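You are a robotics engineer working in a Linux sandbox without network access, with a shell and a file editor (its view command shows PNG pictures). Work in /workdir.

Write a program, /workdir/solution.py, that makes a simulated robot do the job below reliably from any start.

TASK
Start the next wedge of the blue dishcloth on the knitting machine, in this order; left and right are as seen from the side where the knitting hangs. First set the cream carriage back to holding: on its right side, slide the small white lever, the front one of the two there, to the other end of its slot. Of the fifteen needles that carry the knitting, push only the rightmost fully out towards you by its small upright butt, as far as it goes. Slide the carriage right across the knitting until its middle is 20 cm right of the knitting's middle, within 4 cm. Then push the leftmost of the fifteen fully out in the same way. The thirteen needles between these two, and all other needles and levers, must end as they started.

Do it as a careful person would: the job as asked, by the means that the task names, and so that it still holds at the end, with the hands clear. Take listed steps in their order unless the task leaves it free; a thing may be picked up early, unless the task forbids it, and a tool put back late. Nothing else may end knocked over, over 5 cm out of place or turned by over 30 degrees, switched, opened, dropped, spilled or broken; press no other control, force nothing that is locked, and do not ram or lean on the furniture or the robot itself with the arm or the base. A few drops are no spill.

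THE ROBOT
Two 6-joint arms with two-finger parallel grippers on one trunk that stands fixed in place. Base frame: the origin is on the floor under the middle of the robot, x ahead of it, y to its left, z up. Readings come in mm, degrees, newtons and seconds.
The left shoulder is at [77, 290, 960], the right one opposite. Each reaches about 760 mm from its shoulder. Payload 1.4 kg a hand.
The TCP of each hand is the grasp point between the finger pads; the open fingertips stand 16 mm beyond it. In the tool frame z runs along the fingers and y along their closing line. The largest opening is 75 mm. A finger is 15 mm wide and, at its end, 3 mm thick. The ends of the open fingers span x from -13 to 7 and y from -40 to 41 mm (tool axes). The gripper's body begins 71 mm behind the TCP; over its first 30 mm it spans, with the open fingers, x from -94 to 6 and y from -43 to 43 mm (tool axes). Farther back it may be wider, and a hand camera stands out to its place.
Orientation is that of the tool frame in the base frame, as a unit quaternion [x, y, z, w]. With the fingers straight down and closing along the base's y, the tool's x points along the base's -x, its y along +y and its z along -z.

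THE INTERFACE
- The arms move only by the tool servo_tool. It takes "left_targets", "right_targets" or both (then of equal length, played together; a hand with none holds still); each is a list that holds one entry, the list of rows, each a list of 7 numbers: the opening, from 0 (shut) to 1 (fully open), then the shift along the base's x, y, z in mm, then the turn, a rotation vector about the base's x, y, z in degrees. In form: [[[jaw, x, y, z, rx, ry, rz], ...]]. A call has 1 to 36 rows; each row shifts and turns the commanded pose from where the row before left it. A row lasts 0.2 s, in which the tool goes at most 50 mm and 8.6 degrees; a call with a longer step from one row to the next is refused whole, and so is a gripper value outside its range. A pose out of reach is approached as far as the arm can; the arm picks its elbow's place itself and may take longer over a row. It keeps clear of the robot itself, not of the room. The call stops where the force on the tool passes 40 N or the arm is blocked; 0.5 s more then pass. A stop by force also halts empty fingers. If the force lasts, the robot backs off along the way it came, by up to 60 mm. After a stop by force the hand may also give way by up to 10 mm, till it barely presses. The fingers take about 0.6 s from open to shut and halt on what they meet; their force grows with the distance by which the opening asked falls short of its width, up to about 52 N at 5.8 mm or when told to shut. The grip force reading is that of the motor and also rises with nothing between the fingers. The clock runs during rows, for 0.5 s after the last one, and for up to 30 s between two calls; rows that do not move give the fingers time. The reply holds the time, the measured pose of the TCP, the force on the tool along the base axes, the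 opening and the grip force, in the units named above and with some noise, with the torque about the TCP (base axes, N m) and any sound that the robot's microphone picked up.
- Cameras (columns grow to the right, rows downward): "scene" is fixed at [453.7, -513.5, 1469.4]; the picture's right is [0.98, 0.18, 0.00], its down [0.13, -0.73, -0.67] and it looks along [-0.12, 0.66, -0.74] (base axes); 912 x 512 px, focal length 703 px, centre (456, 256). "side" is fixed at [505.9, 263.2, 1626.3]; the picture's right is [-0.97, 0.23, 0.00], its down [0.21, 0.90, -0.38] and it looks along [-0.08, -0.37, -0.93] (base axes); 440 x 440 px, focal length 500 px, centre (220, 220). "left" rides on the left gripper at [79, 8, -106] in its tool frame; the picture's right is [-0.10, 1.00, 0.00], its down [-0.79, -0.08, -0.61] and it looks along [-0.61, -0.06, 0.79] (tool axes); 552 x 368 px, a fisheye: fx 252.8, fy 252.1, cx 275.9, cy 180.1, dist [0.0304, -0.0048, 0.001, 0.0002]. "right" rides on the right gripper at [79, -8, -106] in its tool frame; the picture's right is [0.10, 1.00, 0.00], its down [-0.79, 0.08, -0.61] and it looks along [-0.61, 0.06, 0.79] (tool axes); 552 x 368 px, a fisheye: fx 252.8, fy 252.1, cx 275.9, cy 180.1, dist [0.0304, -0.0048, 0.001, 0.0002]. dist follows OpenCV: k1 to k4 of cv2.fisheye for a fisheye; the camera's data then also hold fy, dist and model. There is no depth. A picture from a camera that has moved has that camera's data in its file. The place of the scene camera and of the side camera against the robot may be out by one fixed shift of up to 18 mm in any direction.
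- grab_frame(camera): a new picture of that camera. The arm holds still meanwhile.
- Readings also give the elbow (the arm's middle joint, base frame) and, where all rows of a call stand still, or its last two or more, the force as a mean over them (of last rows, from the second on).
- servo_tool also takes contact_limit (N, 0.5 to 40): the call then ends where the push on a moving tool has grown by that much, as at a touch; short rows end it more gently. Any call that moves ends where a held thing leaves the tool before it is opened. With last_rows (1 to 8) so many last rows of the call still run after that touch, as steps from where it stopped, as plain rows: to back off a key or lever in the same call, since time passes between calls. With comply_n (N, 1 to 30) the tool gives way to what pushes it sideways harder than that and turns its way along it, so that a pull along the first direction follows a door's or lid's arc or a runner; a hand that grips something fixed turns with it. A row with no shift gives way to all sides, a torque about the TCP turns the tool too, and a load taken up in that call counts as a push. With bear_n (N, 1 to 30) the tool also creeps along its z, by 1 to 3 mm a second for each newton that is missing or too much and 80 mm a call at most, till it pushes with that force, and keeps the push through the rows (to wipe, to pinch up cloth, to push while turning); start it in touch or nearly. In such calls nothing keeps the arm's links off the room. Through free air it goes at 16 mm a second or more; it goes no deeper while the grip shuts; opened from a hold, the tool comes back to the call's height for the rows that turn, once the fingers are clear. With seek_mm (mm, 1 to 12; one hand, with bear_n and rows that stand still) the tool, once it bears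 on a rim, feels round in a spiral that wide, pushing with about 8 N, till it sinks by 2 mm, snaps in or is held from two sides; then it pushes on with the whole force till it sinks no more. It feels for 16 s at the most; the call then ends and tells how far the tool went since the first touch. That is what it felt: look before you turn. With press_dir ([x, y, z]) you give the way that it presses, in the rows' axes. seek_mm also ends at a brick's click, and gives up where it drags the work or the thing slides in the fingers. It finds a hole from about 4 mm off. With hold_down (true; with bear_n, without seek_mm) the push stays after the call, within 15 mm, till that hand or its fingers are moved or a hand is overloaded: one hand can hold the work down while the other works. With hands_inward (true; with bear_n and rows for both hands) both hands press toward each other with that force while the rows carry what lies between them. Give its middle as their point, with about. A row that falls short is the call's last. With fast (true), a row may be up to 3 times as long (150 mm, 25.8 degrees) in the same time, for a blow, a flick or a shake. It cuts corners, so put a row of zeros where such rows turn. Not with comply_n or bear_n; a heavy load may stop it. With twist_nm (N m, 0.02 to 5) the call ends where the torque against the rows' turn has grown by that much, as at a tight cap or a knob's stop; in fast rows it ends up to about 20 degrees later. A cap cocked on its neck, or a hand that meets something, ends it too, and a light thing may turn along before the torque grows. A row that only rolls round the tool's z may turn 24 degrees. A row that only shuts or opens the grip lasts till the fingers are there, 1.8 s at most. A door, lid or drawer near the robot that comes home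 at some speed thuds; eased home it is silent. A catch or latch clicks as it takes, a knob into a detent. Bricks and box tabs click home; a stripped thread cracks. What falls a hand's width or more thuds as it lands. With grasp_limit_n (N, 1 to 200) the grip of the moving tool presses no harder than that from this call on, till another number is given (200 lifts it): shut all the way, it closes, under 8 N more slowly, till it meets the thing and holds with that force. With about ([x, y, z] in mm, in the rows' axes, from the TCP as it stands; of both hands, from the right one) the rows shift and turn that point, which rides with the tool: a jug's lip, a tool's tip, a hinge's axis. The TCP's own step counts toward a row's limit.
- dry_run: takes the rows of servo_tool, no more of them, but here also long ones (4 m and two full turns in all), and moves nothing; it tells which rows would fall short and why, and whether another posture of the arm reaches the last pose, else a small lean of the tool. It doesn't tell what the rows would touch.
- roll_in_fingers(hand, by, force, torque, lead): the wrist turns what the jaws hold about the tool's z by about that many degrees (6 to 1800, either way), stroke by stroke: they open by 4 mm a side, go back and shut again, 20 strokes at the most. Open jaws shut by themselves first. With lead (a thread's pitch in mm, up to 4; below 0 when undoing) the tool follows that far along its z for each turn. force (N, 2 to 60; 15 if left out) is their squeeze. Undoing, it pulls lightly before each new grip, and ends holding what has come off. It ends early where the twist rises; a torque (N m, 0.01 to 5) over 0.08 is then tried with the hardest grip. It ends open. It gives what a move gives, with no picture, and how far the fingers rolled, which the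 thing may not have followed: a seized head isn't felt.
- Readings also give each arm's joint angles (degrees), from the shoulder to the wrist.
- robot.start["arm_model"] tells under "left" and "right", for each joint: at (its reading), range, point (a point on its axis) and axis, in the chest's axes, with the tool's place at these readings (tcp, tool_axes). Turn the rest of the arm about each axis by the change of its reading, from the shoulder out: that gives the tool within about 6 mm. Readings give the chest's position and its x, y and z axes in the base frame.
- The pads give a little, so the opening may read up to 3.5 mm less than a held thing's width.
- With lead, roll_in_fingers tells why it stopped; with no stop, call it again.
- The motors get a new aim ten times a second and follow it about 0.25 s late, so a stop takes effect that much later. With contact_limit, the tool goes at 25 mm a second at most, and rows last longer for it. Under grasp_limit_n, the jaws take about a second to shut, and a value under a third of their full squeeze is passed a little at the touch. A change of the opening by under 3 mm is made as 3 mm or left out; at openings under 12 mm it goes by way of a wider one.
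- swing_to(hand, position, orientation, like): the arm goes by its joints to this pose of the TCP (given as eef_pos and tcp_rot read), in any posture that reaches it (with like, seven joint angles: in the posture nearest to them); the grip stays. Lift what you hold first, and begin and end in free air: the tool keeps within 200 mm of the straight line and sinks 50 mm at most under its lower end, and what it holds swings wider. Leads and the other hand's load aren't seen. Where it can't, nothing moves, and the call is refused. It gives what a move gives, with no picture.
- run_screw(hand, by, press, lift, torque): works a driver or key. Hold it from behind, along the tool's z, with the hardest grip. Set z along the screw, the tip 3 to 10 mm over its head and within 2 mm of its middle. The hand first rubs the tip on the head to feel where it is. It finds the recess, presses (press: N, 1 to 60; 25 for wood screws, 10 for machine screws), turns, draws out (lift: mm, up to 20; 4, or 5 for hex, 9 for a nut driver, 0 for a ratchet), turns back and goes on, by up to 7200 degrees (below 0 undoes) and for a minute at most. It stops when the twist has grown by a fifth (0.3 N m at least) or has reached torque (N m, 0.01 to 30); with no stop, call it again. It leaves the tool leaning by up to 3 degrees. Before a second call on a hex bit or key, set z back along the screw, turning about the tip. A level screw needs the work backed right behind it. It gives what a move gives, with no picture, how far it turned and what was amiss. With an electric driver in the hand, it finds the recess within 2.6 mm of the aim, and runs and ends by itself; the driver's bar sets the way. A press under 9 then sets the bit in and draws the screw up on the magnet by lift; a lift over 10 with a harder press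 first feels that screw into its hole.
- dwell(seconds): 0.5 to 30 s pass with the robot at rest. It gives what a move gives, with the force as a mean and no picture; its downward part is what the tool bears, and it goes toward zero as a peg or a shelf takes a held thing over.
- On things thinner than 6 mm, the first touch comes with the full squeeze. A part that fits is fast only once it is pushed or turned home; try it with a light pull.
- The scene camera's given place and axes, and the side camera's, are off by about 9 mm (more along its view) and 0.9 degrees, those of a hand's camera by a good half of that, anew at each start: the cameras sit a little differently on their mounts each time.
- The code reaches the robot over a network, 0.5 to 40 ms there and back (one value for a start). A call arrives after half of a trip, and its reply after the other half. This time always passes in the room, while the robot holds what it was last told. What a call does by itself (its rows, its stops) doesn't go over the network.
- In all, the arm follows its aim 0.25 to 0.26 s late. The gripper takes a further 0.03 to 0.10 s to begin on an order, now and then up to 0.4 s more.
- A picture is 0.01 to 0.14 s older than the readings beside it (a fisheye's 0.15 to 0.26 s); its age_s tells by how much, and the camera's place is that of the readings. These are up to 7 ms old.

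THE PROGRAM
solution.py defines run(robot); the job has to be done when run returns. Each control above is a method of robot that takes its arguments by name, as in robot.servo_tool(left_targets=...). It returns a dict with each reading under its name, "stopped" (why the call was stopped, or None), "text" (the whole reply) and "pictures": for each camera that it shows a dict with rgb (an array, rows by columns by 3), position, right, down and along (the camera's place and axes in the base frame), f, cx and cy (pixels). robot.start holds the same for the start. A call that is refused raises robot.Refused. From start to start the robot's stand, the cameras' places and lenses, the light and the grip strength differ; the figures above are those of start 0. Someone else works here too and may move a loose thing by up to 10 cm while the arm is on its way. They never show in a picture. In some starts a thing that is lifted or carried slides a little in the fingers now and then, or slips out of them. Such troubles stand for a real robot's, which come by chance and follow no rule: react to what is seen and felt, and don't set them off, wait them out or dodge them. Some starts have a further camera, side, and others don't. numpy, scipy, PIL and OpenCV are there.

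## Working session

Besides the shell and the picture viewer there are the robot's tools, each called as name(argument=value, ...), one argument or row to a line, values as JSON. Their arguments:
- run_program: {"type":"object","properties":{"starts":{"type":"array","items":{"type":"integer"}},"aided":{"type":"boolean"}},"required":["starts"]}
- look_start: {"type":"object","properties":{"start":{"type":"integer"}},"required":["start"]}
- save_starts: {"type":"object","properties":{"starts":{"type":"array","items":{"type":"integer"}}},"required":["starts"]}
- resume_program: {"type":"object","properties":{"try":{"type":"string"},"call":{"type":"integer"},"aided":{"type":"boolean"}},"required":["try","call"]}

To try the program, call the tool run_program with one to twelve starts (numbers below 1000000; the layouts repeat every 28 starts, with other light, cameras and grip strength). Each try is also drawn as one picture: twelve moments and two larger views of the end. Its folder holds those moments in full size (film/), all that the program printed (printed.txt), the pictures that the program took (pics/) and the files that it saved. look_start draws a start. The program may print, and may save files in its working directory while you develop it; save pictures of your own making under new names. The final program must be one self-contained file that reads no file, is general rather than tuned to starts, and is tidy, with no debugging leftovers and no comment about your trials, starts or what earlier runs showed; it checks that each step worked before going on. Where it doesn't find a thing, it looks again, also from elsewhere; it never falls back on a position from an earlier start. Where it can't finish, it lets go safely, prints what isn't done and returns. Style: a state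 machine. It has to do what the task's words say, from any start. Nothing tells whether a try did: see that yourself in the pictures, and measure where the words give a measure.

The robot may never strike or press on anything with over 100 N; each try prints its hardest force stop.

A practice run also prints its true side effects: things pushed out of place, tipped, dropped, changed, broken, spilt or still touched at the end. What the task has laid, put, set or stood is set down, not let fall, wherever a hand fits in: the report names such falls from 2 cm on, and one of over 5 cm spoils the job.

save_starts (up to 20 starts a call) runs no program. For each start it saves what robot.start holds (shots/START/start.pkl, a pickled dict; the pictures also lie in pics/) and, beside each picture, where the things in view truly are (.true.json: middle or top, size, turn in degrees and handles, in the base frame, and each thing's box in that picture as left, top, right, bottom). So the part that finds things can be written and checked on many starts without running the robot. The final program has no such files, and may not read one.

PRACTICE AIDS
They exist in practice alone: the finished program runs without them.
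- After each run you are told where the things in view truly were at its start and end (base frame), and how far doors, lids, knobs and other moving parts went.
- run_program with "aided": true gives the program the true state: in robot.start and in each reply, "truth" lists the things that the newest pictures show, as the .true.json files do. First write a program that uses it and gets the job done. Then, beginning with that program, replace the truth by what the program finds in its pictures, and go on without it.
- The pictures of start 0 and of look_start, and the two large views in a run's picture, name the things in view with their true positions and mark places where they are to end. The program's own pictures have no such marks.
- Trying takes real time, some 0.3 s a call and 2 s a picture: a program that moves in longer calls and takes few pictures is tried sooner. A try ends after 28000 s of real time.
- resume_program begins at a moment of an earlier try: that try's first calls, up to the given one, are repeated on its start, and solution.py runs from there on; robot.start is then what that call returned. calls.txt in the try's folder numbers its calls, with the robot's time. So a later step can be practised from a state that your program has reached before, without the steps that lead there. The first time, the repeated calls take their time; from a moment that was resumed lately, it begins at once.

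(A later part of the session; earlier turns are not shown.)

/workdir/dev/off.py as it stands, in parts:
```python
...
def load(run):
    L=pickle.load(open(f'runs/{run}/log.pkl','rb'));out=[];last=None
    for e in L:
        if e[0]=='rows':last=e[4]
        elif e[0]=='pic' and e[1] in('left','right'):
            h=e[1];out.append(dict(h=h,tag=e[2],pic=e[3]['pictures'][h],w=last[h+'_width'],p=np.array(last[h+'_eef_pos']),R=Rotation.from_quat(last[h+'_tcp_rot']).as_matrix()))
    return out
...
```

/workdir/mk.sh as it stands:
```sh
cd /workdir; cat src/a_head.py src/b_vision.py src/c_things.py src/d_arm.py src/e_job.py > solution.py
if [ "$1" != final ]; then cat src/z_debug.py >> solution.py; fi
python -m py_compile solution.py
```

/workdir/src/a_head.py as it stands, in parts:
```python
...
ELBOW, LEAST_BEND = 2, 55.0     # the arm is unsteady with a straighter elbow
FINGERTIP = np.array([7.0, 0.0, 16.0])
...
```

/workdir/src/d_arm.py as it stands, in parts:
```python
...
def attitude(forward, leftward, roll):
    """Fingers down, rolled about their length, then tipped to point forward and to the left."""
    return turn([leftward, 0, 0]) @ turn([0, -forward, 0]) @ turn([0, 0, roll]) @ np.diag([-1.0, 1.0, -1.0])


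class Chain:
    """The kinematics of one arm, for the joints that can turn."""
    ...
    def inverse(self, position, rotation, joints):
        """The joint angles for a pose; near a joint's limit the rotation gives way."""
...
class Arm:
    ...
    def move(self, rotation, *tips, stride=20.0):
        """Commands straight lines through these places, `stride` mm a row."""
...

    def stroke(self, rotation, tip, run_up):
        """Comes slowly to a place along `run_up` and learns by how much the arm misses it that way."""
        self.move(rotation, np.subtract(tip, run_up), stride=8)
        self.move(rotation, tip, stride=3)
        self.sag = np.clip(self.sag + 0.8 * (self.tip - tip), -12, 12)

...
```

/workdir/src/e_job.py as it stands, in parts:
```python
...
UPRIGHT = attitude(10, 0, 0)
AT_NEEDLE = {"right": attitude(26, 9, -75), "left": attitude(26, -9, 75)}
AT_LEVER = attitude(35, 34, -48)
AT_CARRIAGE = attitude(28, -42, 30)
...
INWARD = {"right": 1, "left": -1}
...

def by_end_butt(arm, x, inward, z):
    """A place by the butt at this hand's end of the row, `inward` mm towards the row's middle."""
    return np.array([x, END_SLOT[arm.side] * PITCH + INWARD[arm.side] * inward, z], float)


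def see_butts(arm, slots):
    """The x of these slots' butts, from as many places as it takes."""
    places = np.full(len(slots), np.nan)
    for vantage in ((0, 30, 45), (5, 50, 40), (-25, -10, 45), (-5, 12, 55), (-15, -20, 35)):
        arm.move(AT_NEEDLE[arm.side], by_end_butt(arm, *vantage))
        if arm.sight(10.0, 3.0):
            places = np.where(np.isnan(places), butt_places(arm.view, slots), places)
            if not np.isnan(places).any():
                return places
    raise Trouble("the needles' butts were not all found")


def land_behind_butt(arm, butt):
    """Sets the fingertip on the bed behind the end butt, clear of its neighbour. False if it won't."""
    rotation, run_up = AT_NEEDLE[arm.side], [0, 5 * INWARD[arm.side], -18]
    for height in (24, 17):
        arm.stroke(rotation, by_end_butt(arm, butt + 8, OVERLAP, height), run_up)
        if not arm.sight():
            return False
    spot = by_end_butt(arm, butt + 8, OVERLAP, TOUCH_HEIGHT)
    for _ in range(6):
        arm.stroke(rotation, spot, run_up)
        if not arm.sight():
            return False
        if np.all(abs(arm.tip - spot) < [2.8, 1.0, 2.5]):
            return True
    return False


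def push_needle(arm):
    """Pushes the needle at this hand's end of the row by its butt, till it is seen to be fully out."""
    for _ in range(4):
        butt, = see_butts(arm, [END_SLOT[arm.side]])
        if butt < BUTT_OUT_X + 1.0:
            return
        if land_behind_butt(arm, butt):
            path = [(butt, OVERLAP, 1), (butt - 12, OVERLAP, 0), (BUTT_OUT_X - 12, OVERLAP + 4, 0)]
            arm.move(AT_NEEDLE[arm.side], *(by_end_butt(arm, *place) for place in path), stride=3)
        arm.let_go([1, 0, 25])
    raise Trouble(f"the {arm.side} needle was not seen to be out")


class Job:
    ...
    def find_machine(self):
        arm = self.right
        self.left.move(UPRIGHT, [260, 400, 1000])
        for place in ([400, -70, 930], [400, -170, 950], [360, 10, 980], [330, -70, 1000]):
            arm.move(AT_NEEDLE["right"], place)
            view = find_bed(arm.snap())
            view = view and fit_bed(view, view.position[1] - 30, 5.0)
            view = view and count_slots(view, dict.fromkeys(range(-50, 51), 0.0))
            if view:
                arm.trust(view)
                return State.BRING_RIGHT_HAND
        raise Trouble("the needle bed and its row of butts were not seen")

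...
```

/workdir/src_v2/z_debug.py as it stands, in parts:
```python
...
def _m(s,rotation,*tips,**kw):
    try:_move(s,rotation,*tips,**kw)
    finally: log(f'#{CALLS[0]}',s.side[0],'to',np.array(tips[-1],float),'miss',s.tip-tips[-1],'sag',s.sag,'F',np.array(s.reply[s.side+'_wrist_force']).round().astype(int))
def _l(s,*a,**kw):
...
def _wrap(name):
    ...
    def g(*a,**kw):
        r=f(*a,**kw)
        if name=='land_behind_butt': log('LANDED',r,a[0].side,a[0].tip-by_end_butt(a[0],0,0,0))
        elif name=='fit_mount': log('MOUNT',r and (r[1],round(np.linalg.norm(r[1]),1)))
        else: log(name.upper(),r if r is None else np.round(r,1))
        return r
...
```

```bash
cd /workdir; python dev/ik.py; cat > dev/ik2.py <<'EOF'
import pickle
for f in 'a_head','b_vision','c_things','d_arm','e_job': exec(open(f'/workdir/src/{f}.py').read())
np.set_printoptions(precision=0,suppress=True,linewidth=200)
LEAST_BEND=5
st=pickle.load(open('/workdir/shots/0/start.pkl','rb'))
for side,sg in(('left',-1),('right',1)):
  ch=Chain(st,side)
  for ox in (570,620,634,645):
   for fw in (26,30,34,38):
    o=np.array([ox,-46.75,795.]);j=np.array(st[side+'_joint angles'])[ch.used]
    R=attitude(fw,9*sg,-75*sg);y0=91*(sg<0);out=[]
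    for p in ([-100,y0,100],[0,y0+30*sg,45],[5,y0+50*sg,40],[8,y0,42],[8,y0,23],[8,y0,5],[-12,y0,5],[-59,y0,0]):
      j=ch.inverse(o+p-R@FINGERTIP,R,j);j=ch.inverse(o+p-R@FINGERTIP,R,j);out.append(j[2])
    print(side,ox,fw,np.array(out),j)
print(ch.low,ch.high)
EOF
python dev/ik2.py
```

```text
left [-100, 91, 100] [ 23.7  34.8  81.   38.7  92.  100.5] pos err [ 0. -0.  0.] tcp err [-0.  0. -0.] rot err [-0. -0. -0.]
left [0, 61, 45] [ 22.5  58.7  55.   33.8  91.8 100.5] pos err [ 0.9 -0.2  0.9] tcp err [-0.8  0.3 -0.2] rot err [-2.9 -6.4  1.1]
left [5, 41, 40] [ 24.2  60.2  55.   29.5  92.8 102.3] pos err [ 1.2 -0.3  1.4] tcp err [-1.2  0.5 -0.2] rot err [-4.3 -8.9  1.4]
left [8, 91, 42] [19.3 58.8 55.  34.6 90.4 97.6] pos err [ 0.8 -0.2  0.8] tcp err [-0.7  0.2 -0.1] rot err [-2.2 -5.7  1.1]
left [8, 91, 5] [19.3 62.8 55.  32.  90.4 97.3] pos err [ 0.6 -0.1  0.6] tcp err [-0.6  0.2 -0.1] rot err [-1.6 -4.4  0.9]
left [-12, 91, 5] [19.9 61.7 55.  37.6 90.4 97.1] pos err [ 0. -0.  0.] tcp err [-0.  0. -0.] rot err [-0.1 -0.2  0. ]
left [-59, 91, 0] [21.7 50.9 76.9 26.7 91.2 98.7] pos err [-0.  0. -0.] tcp err [ 0. -0.  0.] rot err [ 0.  0. -0.]
right [-100, 0, 100] [ 23.4  34.6  81.3  38.6  91.9 100.2] pos err [0. 0. 0.] tcp err [-0. -0. -0.] rot err [ 0. -0.  0.]
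right [0, 30, 45] [ 22.3  58.7  55.   34.   91.7 100.2] pos err [0.9 0.2 0.9] tcp err [-0.8 -0.3 -0.2] rot err [ 2.8 -6.3 -1.1]
right [5, 50, 40] [ 24.   60.1  55.   29.8  92.7 102.1] pos err [1.1 0.3 1.4] tcp err [-1.1 -0.5 -0.2] rot err [ 4.1 -8.8 -1.4]
right [8, 0, 42] [19.  58.8 55.  34.8 90.3 97.3] pos err [0.8 0.2 0.7] tcp err [-0.7 -0.2 -0.1] rot err [ 2.1 -5.5 -1.1]
right [8, 0, 5] [19.  62.8 55.  32.2 90.3 97.1] pos err [0.6 0.1 0.6] tcp err [-0.5 -0.2 -0.1] rot err [ 1.6 -4.2 -0.9]
right [-12, 0, 5] [19.6 61.7 55.  37.8 90.2 96.8] pos err [0. 0. 0.] tcp err [-0. -0. -0.] rot err [ 0. -0. -0.]
right [-59, 0, 0] [21.5 50.7 77.2 26.5 91.  98.5] pos err [-0. -0. -0.] tcp err [0. 0. 0.] rot err [-0.  0.  0.]
left 570 26 [102.  73.  68.  76.  77.  79.  86. 101.] [ 25.  38. 101.  14.  93. 102.]
left 570 30 [107.  80.  75.  82.  84.  85.  92. 106.] [ 26.  37. 106.   7.  96. 102.]
left 570 34 [112.  86.  81.  88.  89.  90.  97. 110.] [ 27.  36. 110.  -0.  98. 102.]
left 570 38 [116.  91.  86.  93.  95.  95. 101. 114.] [ 28.  35. 114.  -7. 100. 102.]
left 620 26 [89. 49. 39. 52. 54. 56. 66. 85.] [23. 47. 85. 21. 92. 99.]
left 620 30 [94. 59. 51. 61. 63. 65. 74. 91.] [ 23.  45.  91.  13.  94. 100.]
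left 620 34 [99. 67. 61. 69. 71. 72. 80. 96.] [ 24.  43.  96.   6.  96. 100.]
left 620 38 [104.  74.  68.  76.  77.  78.  86. 101.] [ 25.  42. 101.  -1.  98. 100.]
left 634 26 [84. 38. 14. 42. 45. 47. 59. 80.] [22. 50. 80. 23. 92. 99.]
left 634 30 [90. 51. 42. 54. 56. 57. 68. 86.] [23. 47. 86. 15. 94. 99.]
left 634 34 [96. 60. 53. 63. 65. 66. 75. 92.] [23. 46. 92.  8. 96. 99.]
left 634 38 [101.  68.  62.  70.  72.  73.  81.  96.] [24. 45. 96.  1. 98. 99.]
left 645 26 [80. 22. 12.  5.  5.  5.  5.  5.] [21. 85.  5. 80. 91. 95.]
left 645 30 [87. 43. 31. 47. 49. 51. 62. 82.] [22. 49. 82. 17. 94. 99.]
left 645 34 [92. 55. 46. 57. 59. 60. 70. 88.] [23. 48. 88. 10. 96. 99.]
left 645 38 [98. 63. 56. 66. 67. 68. 76. 93.] [23. 46. 93.  2. 98. 99.]
right 570 26 [103.  74.  68.  76.  78.  79.  86. 101.] [ 25.  38. 101.  13.  93. 101.]
right 570 30 [107.  80.  75.  83.  84.  85.  92. 106.] [ 26.  37. 106.   7.  95. 102.]
right 570 34 [112.  86.  81.  88.  90.  91.  97. 110.] [ 27.  36. 110.  -0.  98. 102.]
right 570 38 [116.  91.  87.  94.  95.  96. 102. 114.] [ 27.  35. 114.  -7. 100. 102.]
right 620 26 [89. 49. 40. 52. 55. 56. 67. 85.] [22. 47. 85. 20. 92. 99.]
right 620 30 [95. 59. 52. 62. 64. 65. 74. 91.] [23. 45. 91. 13. 94. 99.]
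right 620 34 [100.  67.  61.  70.  71.  72.  80.  96.] [ 24.  43.  96.   6.  96. 100.]
right 620 38 [105.  74.  69.  77.  78.  79.  86. 101.] [ 24.  42. 101.  -1.  98. 100.]
right 634 26 [84. 39. 20. 42. 45. 47. 60. 80.] [22. 49. 80. 23. 92. 98.]
right 634 30 [90. 52. 43. 54. 56. 58. 68. 86.] [22. 47. 86. 15. 94. 99.]
right 634 34 [96. 61. 54. 63. 65. 66. 75. 92.] [23. 46. 92.  8. 96. 99.]
right 634 38 [101.  69.  62.  71.  72.  73.  81.  97.] [24. 44. 97.  1. 98. 99.]
right 645 26 [81. 24. 16. 31. 35. 38. 53. 76.] [21. 52. 76. 25. 92. 98.]
right 645 30 [87. 44. 32. 47. 50. 51. 63. 83.] [22. 49. 83. 17. 93. 98.]
right 645 34 [93. 55. 47. 58. 59. 61. 70. 88.] [22. 48. 88. 10. 95. 99.]
right 645 38 [98. 64. 57. 66. 67. 68. 77. 93.] [23. 46. 93.  2. 97. 99.]
[-146.  -86.    5.  -86.    4. -116.] [170. 116. 172.  86. 176. 116.]
```

```bash
cd /workdir; cat src/b_vision.py src/c_things.py
```

```text
# ------------------------------------------------------------------------------------------- seeing

class View:
    """A fisheye picture with a pose of its camera; `axes` holds right, down and along as rows."""

    def __init__(self, picture, axes, position, mount=None):
        self.picture, self.axes, self.position, self.mount = picture, axes, position, mount
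        self.rgb = picture["rgb"].astype(np.float32)

    def moved(self, step, about=None):
        about = self.position if about is None else about
        rotation = turn(step[3:])
        position = rotation @ (self.position - about) + about + step[:3]
        return View(self.picture, self.axes @ rotation.T, position, self.mount)

    def project(self, points):
        lens = self.picture
        local = (np.asarray(points, float) - self.position) @ self.axes.T
        radius = np.hypot(local[..., 0], local[..., 1]) + 1e-9
        angle = np.arctan2(radius, local[..., 2])
        bent = angle * np.polyval([*lens["dist"][::-1], 1.0], angle ** 2)
        return local[..., :2] * (bent / radius)[..., None] * [lens["f"], lens["fy"]] + [lens["cx"], lens["cy"]]

    def sample(self, points):
        return read_pixels(self.rgb, self.project(points))

    def shows(self, points):
        """Which points are in the picture and not behind the shut fingers."""
        rows, columns = self.rgb.shape[:2]
        pixels = self.project(points)
        inside = np.all((pixels > 2) & (pixels < [columns - 3, rows - 3]), -1)
        inside &= np.linalg.norm(pixels - [columns / 2, rows / 2], axis=-1) < 0.47 * columns
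        if self.mount is None:
            return inside
        axes, position = self.mount
        rays = (np.asarray(points, float) - self.position) @ self.axes.T @ axes
        hits = position + rays * (position[0] / np.maximum(-rays[..., :1], 1e-6))
        width = np.interp(-hits[..., 2], FINGER_DEPTHS + [63.0], FINGER_WIDTHS + [50.0])
        return inside & ((hits[..., 2] > 3) | (abs(hits[..., 1]) > width + 2))


def read_pixels(image, pixels):
    where = [pixels[..., 1], pixels[..., 0]]
    if image.ndim == 2:
        return ndimage.map_coordinates(image, where, order=1, mode="nearest")
    return np.stack([read_pixels(image[..., channel], pixels) for channel in range(3)], -1)


def tealness(rgb):
    log = np.log(rgb + 10)
    return (log[..., 1] + log[..., 2]) / 2 - log[..., 0]


def paleness(rgb):
    """Low on the tan bed, higher on white and teal parts, whatever the shade."""
    log = np.log(rgb + 10)
    return log[..., 2] - (log[..., 0] + log[..., 1]) / 2


def finger_outline(half_gap):
    """Points of the fingers' outline, with a direction along it and one out of it."""
    outline = []
    for side in (-1, 1):
        for depth in np.r_[np.linspace(2.5, 25, 10), np.linspace(30, 58, 12)]:
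            width, wider = np.interp([depth, depth + 1], FINGER_DEPTHS, FINGER_WIDTHS)
            outline.append([[0, side * (half_gap + width), -depth], [0, side * (wider - width), -1], [0, side, 0]])
        for depth in np.linspace(3, 42, 14) if half_gap else []:
            back = -FINGER_BREADTH - FINGER_FLARE * depth
            outline.append([[back, side * half_gap, -depth], [FINGER_FLARE, 0, 1], [0, -side, 0]])
    for y in [] if half_gap else np.linspace(-0.6, 0.6, 5):
        outline.append([[0, y, 0], [0, 1, 0], [0, 0, 1]])
    return np.array(outline, float).transpose(1, 0, 2)


def fit_mount(view, shut_pictures, open_pictures):
    """The camera's pose in the finger frame, from a guess `view`; None if the outline doesn't fit."""
    greys = [np.max([p["rgb"].mean(2) for p in pictures], 0) for pictures in (shut_pictures, open_pictures)]
    outlines = [finger_outline(0), finger_outline(HALF_OPEN)]
    points, along, outward = np.concatenate(outlines, 1)
    count = outlines[0].shape[1]
    pixels = view.project(points)
    tangents = view.project(points + 0.1 * along) - pixels
    normals = tangents[:, ::-1] * [-1, 1] / np.linalg.norm(tangents, axis=1)[:, None]
    normals *= np.sign(((view.project(points + 0.1 * outward) - pixels) * normals).sum(1))[:, None]

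    def across(images, pixels, offsets):
        spots = pixels[..., None, :] + normals[:, None] * np.asarray(offsets)[:, None]
        return np.concatenate([read_pixels(images[0], spots[..., :count, :, :]),
                               read_pixels(images[1], spots[..., count:, :, :])], -2)

    sideways = np.arange(-18, 18.1, 1.5)
    shifts = np.stack(np.meshgrid(sideways, sideways, np.arange(-30, 30.1, 2.5)), -1).reshape(-1, 3) @ view.axes
    logs = [np.log(ndimage.gaussian_filter(grey, 1) + 10) for grey in greys]
    contrast = np.diff(across(logs, view.project(points - shifts[:, None]), [-3, 3]))
    step = np.r_[shifts[np.clip(contrast, -0.5, 0.5).sum((1, 2)).argmax()], 0, 0, 0]

    for reach in (4, 3, 2, 2):
        offsets = np.arange(-reach - 2, reach + 2.01, 0.25)
        pixels = view.moved(step).project(points)
        profiles = across(greys, pixels, offsets)
        slopes = ndimage.gaussian_filter1d(profiles, 2.5, axis=1, order=1)
        peaks = offsets[8 + (slopes / (profiles + 30))[:, 8:-8].argmax(1)]
        weights = np.clip(slopes, 0, None) ** 2 * (abs(offsets - peaks[:, None]) <= 2) + 1e-9
        edges = pixels + normals * (weights @ offsets / weights.sum(1))[:, None]
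        clear = weights.max(1) > 1

        def misses(step):
            return ((view.moved(step).project(points) - edges) * normals).sum(1)

        def costs(step):
            return np.r_[np.arcsinh(misses(step) / 0.3) * clear, step[:3] / 8, step[3:] / 0.4]

        step = least_squares(costs, step, max_nfev=10).x
    good = clear & (abs(misses(step)) < 0.8)
    if min(good[:count].mean(), good[count:].mean()) < 0.7:
        return None
    view = view.moved(step)
    return view.axes, view.position


def strip_ridge(rgb, half):
    """How much more teal each pixel is than those `half` columns to both sides of it."""
    teal = ndimage.uniform_filter1d(tealness(rgb), half | 1, axis=1)
    ridge = teal - np.maximum(np.roll(teal, half, 1), np.roll(teal, -half, 1))
    ridge[:, :half] = ridge[:, -half:] = 0
    return ridge


def find_bed(view):
    """From a view in the base frame, a rough one in the machine's, apart from its y; or None."""
    drop = 250.0
    xs, ys = np.arange(0, 520.0), np.arange(-130, 130.0, 0.5)
    plane = grid(xs, ys, -drop) + view.position
    rgb, shown = view.sample(plane), view.shows(plane)
    ridge = (np.clip(strip_ridge(rgb, 7), 0, 0.25) * shown)[::4]
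    lines = []
    for slope in np.arange(-0.25, 0.251, 0.01):
        shifted = [np.roll(row, -round(slope * y)) for row, y in zip(ridge, ys[::4])]
        votes = np.mean(shifted, 0)
        lines.append((votes.max(), xs[votes.argmax()], slope))
    strength, x, slope = max(lines)
    if strength < 0.04:
        return None
    band = grid(x + np.arange(12, 40.0), ys, -drop) + view.position
    band[..., 0] += slope * ys[:, None]
    grey = np.log(view.sample(band).mean(2) + 10)
    ripple = (grey - ndimage.gaussian_filter1d(grey, 8, axis=0)) * view.shows(band) * np.exp(-(ys / 40) ** 2)[:, None]
    periods = np.geomspace(3.8, 12, 120)
    power = abs(np.exp(2j * np.pi * ys / periods[:, None]) @ ripple).sum(1)
    scale = PITCH / periods[power.argmax()]
    position = np.array([STRIP_X - x * scale, view.position[1], drop * scale])
    return View(view.picture, view.axes, position, view.mount).moved([0, 0, 0, 0, 0, np.degrees(slope)])


def slot_phase(view, xs, ys):
    """The phase of the slots' ripple over a part of the bed, and where it can be trusted."""
    points = grid(xs, ys, 0.0)
    shown = view.shows(points).astype(float)
    grey = np.log(view.sample(points)[..., :2].mean(2) + 8)
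    level = ndimage.gaussian_filter1d(grey * shown, 6, axis=0) / (ndimage.gaussian_filter1d(shown, 6, axis=0) + 1e-6)
    ripple = (level - grey) * shown

    def smooth(values):
        return ndimage.gaussian_filter(values, (10, 2.5), mode="constant")

    wave = smooth(ripple * np.exp(-2j * np.pi * ys / PITCH)[:, None])
    regular = abs(wave) > 0.35 * np.sqrt(smooth(ripple ** 2) * smooth(shown) + 1e-5)
    return points, wave, regular & (smooth(shown) > 0.6 * smooth(np.ones_like(shown))) & (shown > 0)


def strip_points(view, ys, reach):
    """Points on the middle line of the teal strip, as they fall on its plane."""
    xs = STRIP_X + np.arange(-reach - 7, reach + 7.01, 0.25)
    plane = grid(xs, ys, STRIP_Z)
    rgb = view.sample(plane)
    ridge = strip_ridge(rgb, 26) * ndimage.minimum_filter1d(view.shows(plane), 45, axis=1)
    slopes = ndimage.gaussian_filter1d(rgb[..., 0], 2, axis=1, order=1)
    points = []
    for y, row, slope in zip(ys, ridge, slopes):
        middle = row.argmax()
        if row[middle] > 0.15:
            near, far = np.s_[middle - 24:middle - 5], np.s_[middle + 6:middle + 25]
            edges = [np.average(xs[part], weights=np.clip(sign * slope[part], 1e-3, None) ** 3)
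                     for part, sign in ((near, -1), (far, 1))]
            points.append([np.mean(edges), y, STRIP_Z])
    return np.reshape(points, (-1, 3))


def plane_motion(view, points, about):
    """How the spots where pixels fall on a level plane move with the six motions of the camera."""
    rays = points - view.position
    moves = [np.broadcast_to(axis, points.shape) for axis in np.eye(3)]
    moves += [np.radians(np.cross(axis, points - about)) for axis in np.eye(3)]
    return np.stack([move - rays * (move[..., 2:] / rays[..., 2:]) for move in moves], -1)


def fit_bed(view, y, tilt_doubt):
    """Fits the camera's pose to the slots and the strip around `y`, up to whole pitches; or None."""
    about, per_radian = np.array([-30.0, y, 0.0]), PITCH / (2 * np.pi)
    guess = view
    for stage in range(9):
        span, rough = min(110, 50 + 15 * stage), stage < 3
        points, wave, trusted = slot_phase(view, np.arange(-48, -4.0), y + np.arange(-span, span, 0.5))
        motion = plane_motion(view, points, about)[..., 1, :]
        if rough:
            pairs = (np.s_[:-8:4, ::3], np.s_[8::4, ::3]), (np.s_[::4, :-4:3], np.s_[::4, 4::3])
            terms = [((motion[b] - motion[a]) / 0.12, np.angle(wave[b] * wave[a].conj()) * per_radian / 0.12,
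                      trusted[a] & trusted[b]) for a, b in pairs]
        else:
            part = np.s_[::8, ::4]
            mean = np.angle((wave / (abs(wave) + 1e-9))[trusted].sum())
            phase = np.angle(wave[part] * np.exp(-1j * mean)) + mean
            terms = [(motion[part] / 0.15, phase * per_radian / 0.15, trusted[part])]
        strip = strip_points(view, y + np.arange(-span - 20, span + 20, 4.0), 25 if stage < 2 else 5)
        noise = 1.0 if rough else 0.15
        matrix = np.vstack([m[use] for m, _, use in terms] + [plane_motion(view, strip, about)[:, 0] / noise])
        wanted = np.concatenate([w[use] for _, w, use in terms] + [(STRIP_X - strip[:, 0]) / noise])
        if len(strip) < 8 or len(wanted) - len(strip) < 30:
            return None
        prior = np.r_[np.full(3, 0.01), np.full(3, 10 / tilt_doubt ** 2)]
        back = np.r_[0, 0, 0, turn_vector(guess.axes.T @ view.axes)]
        weights = np.ones(len(wanted))
        for _ in range(6):
            step = np.linalg.solve((matrix.T * weights) @ matrix + np.diag(prior),
                                   (matrix.T * weights) @ wanted + prior * back)
            misses = wanted - matrix @ step
            weights = 1 / (1 + (misses / 1.5) ** 2) ** 2
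        view = view.moved(step, about)
    fits = abs(misses) < 2.5
    return view if min(fits[:-len(strip)].mean(), fits[-len(strip):].mean()) > 0.6 else None


def butt_map(view, slots):
    """How much each place along each slot looks like a butt; NaN where it is hidden."""
    xs = np.arange(-57.5, 13.01, 0.5)

    def looks(asides):
        lines = np.stack([grid(xs, slots * PITCH + aside, BUTT_HEIGHT / 2) for aside in asides])
        rgb = ndimage.uniform_filter1d(view.sample(lines).mean(0), 9, axis=1)
        shown = ndimage.minimum_filter1d(view.shows(lines).all(0), 9, axis=1)
        return np.where(shown, [paleness(rgb), 0.6 * np.log(rgb[..., 2] + 10)], np.nan)

    here, bed = looks((-0.9, 0.0, 0.9))[..., 20:-20], looks((-2.2, 0.0, 2.2))
    bed[..., xs < -49] = np.nan
    return xs[20:-20], np.fmin(here - bed[..., :-40], here - bed[..., 40:]).min(0)


def count_slots(view, costs):
    """Shifts a fitted view by whole pitches so that the forward butts stand in slots 0 to 14.

    `costs` tells how unlikely each shift is. None if no shift stands out.
    """
    slots = np.arange(-max(costs), NEEDLES - min(costs))
    xs, butts = butt_map(view, slots)
    evidence = np.nan_to_num(np.clip((butts - BUTT_CONTRAST) / 0.05, -1, 1))
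    at_work, anywhere = evidence[:, abs(xs) <= 2].max(1), evidence.max(1)
    scores = []
    for shift, cost in costs.items():
        first, last = max(costs) - shift, max(costs) - shift + NEEDLES - 1
        scores.append((anywhere[first] + at_work[first + 1:last].sum() + anywhere[last] - cost, shift))
    (second, _), (best, shift) = sorted(scores)[-2:]
    return view.moved([0, shift * PITCH, 0, 0, 0, 0]) if best > max(4, second + 0.5) else None


def butt_places(view, slots):
    """The x of each slot's forward butt, by the far edge of its top; NaN where none is seen."""
    xs, butts = butt_map(view, np.asarray(slots))
    places = []
    for slot, row in zip(slots, np.nan_to_num(butts)):
        behind = xs[row.argmax()] + np.arange(-1.5, 8.01, 0.25)
        lines = grid(behind, slot * PITCH + np.array([-0.8, 0.0, 0.8]), BUTT_HEIGHT)
        rgb = view.sample(lines).mean(0)
        fall = -ndimage.gaussian_filter1d(paleness(rgb) + np.log(rgb[:, 2] + 10), 3, order=1, mode="nearest")
        seen = row.max() > BUTT_CONTRAST and view.shows(lines).all()
        places.append(behind[fall.argmax()] - BUTT_RADIUS if seen else np.nan)
    return np.array(places)


def find_carriage(view, outward):
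    """The y of the carriage's side that faces `outward`, where the strip runs under it; or None."""
    ys = view.position[1] + outward * np.arange(-220, 80.0)
    lines = grid(STRIP_X + np.array([-7.0, -1.0, 1.0, 7.0]), ys, STRIP_Z)
    teal, shown = tealness(view.sample(lines)), view.shows(lines).all(1)
    strip = np.clip((teal[:, 1:3].mean(1) - teal[:, ::3].max(1)) / 0.1 - 1, -1, 1) * shown
    step = np.correlate(strip, np.r_[-np.ones(20), np.ones(20)] / 40, "same")
    return ys[step.argmax()] if step.max() > 0.75 else None


def find_lever(view, side):
    """The middle of the white hold lever on the carriage's right side, which is at y = `side`; or None."""
    xs = np.arange(LEVER_FRONT_X - 6, LEVER_BACK_X + 6.1, 0.5)
    places = grid(xs, side - LEVER_STANDS_OUT + np.arange(-5, 5.1, 0.5), LEVER_Z)
    body = np.array([[x, 0, z] for x in (-0.6, 0, 0.6) for z in (-0.7, -0.35, 0, 0.35, 0.7)]) * LEVER_HALF
    spots = places[..., None, :] + body
    blue = ndimage.gaussian_filter(view.rgb[..., 2], 0.6)

    def level(points):
        return np.log(read_pixels(blue, view.project(points)) + 20)

    inside = level(spots)
    bed_side, carriage_side = (level(spots + [0, aside, 0]).mean(-1) for aside in (-7, 6))
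    below = level(spots[..., ::5, :] + [-4, 0, -7]).mean(-1)
    beyond = level(spots[..., 4::5, :] + [6, 0, 5]).mean(-1)
    score = inside.mean(-1) - inside.std(-1) - (2 * bed_side + carriage_side + below + beyond) / 5
    score[~view.shows(spots).all(-1) | ~view.shows(places + [0, -7, 0])] = 0
    best = np.unravel_index(score.argmax(), score.shape)
    return places[best] if score[best] > 0.4 else None
```

```bash
cd /workdir; cp -r src src_v3; python - <<'EOF'
import re
p='src/d_arm.py';s=open(p).read()
old='''    def stroke(self, rotation, tip, run_up):'''
new='''    def reaches_easily(self, rotation, tip):
        """Whether the elbow is well off its limit at this pose, so that the hand lands where it is sent."""
        tool = self.twist.T @ rotation
        return self.chain.inverse(tip - self.offset - tool @ FINGERTIP, tool, self.goal)[ELBOW] > LEAST_BEND + 7

    def stroke(self, rotation, tip, run_up):'''
assert old in s;s=s.replace(old,new);open(p,'w').write(s)
p='src/e_job.py';s=open(p).read()
s=s.replace('''AT_NEEDLE = {"right": attitude(26, 9, -75), "left": attitude(26, -9, 75)}
''','')
s=s.replace('''def by_end_butt(arm''','''def at_needle(arm, forward=26):
    return attitude(forward, 9 * INWARD[arm.side], -75 * INWARD[arm.side])


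def by_end_butt(arm''',1)
s=s.replace('arm.move(AT_NEEDLE[arm.side], by_end_butt(arm, *vantage))','arm.move(at_needle(arm), by_end_butt(arm, *vantage))')
s=s.replace('def land_behind_butt(arm, butt):','def land_behind_butt(arm, rotation, butt):')
s=s.replace('rotation, run_up = AT_NEEDLE[arm.side], [0, 5 * INWARD[arm.side], -18]','run_up = [0, 5 * INWARD[arm.side], -18]')
s=s.replace('''        if land_behind_butt(arm, butt):
''','''        for forward in range(26, 37, 2):
            rotation = at_needle(arm, forward)
            if arm.reaches_easily(rotation, by_end_butt(arm, butt + 8, 0, 40)):
                break
        if land_behind_butt(arm, rotation, butt):
''')
s=s.replace('arm.move(AT_NEEDLE[arm.side], *(by_end','arm.move(rotation, *(by_end')
s=s.replace('AT_NEEDLE["right"]','at_needle(arm)')
assert 'AT_NEEDLE' not in s
open(p,'w').write(s)
p='src/a_head.py';s=open(p).read()
s=s.replace('2, 55.0','2, 47.0');open(p,'w').write(s)
p='src/z_debug.py';s=open(p).read()
s=s.replace(""",'F',np.array(s.reply[s.side+'_wrist_force']).round().astype(int))""",""",'F',np.array(s.reply[s.side+'_wrist_force']).round().astype(int),'elb',round(s.joints[ELBOW]),round(s.goal[ELBOW]))""")
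s=s.replace("a[0].tip-by_end_butt(a[0],0,0,0))","a[0].tip-by_end_butt(a[0],0,0,0),'fw',round(np.degrees(np.arcsin(a[1][0,2]))))")
open(p,'w').write(s)
EOF
sh mk.sh; grep -n "at_needle" src/e_job.py
```

```text
28:def at_needle(arm, forward=26):
41:        arm.move(at_needle(arm), by_end_butt(arm, *vantage))
73:            rotation = at_needle(arm, forward)
140:            arm.move(at_needle(arm), place)
151:        arm.gauge(at_needle(arm), [[-38, -25, 62], [-28, -10, 52]])
```

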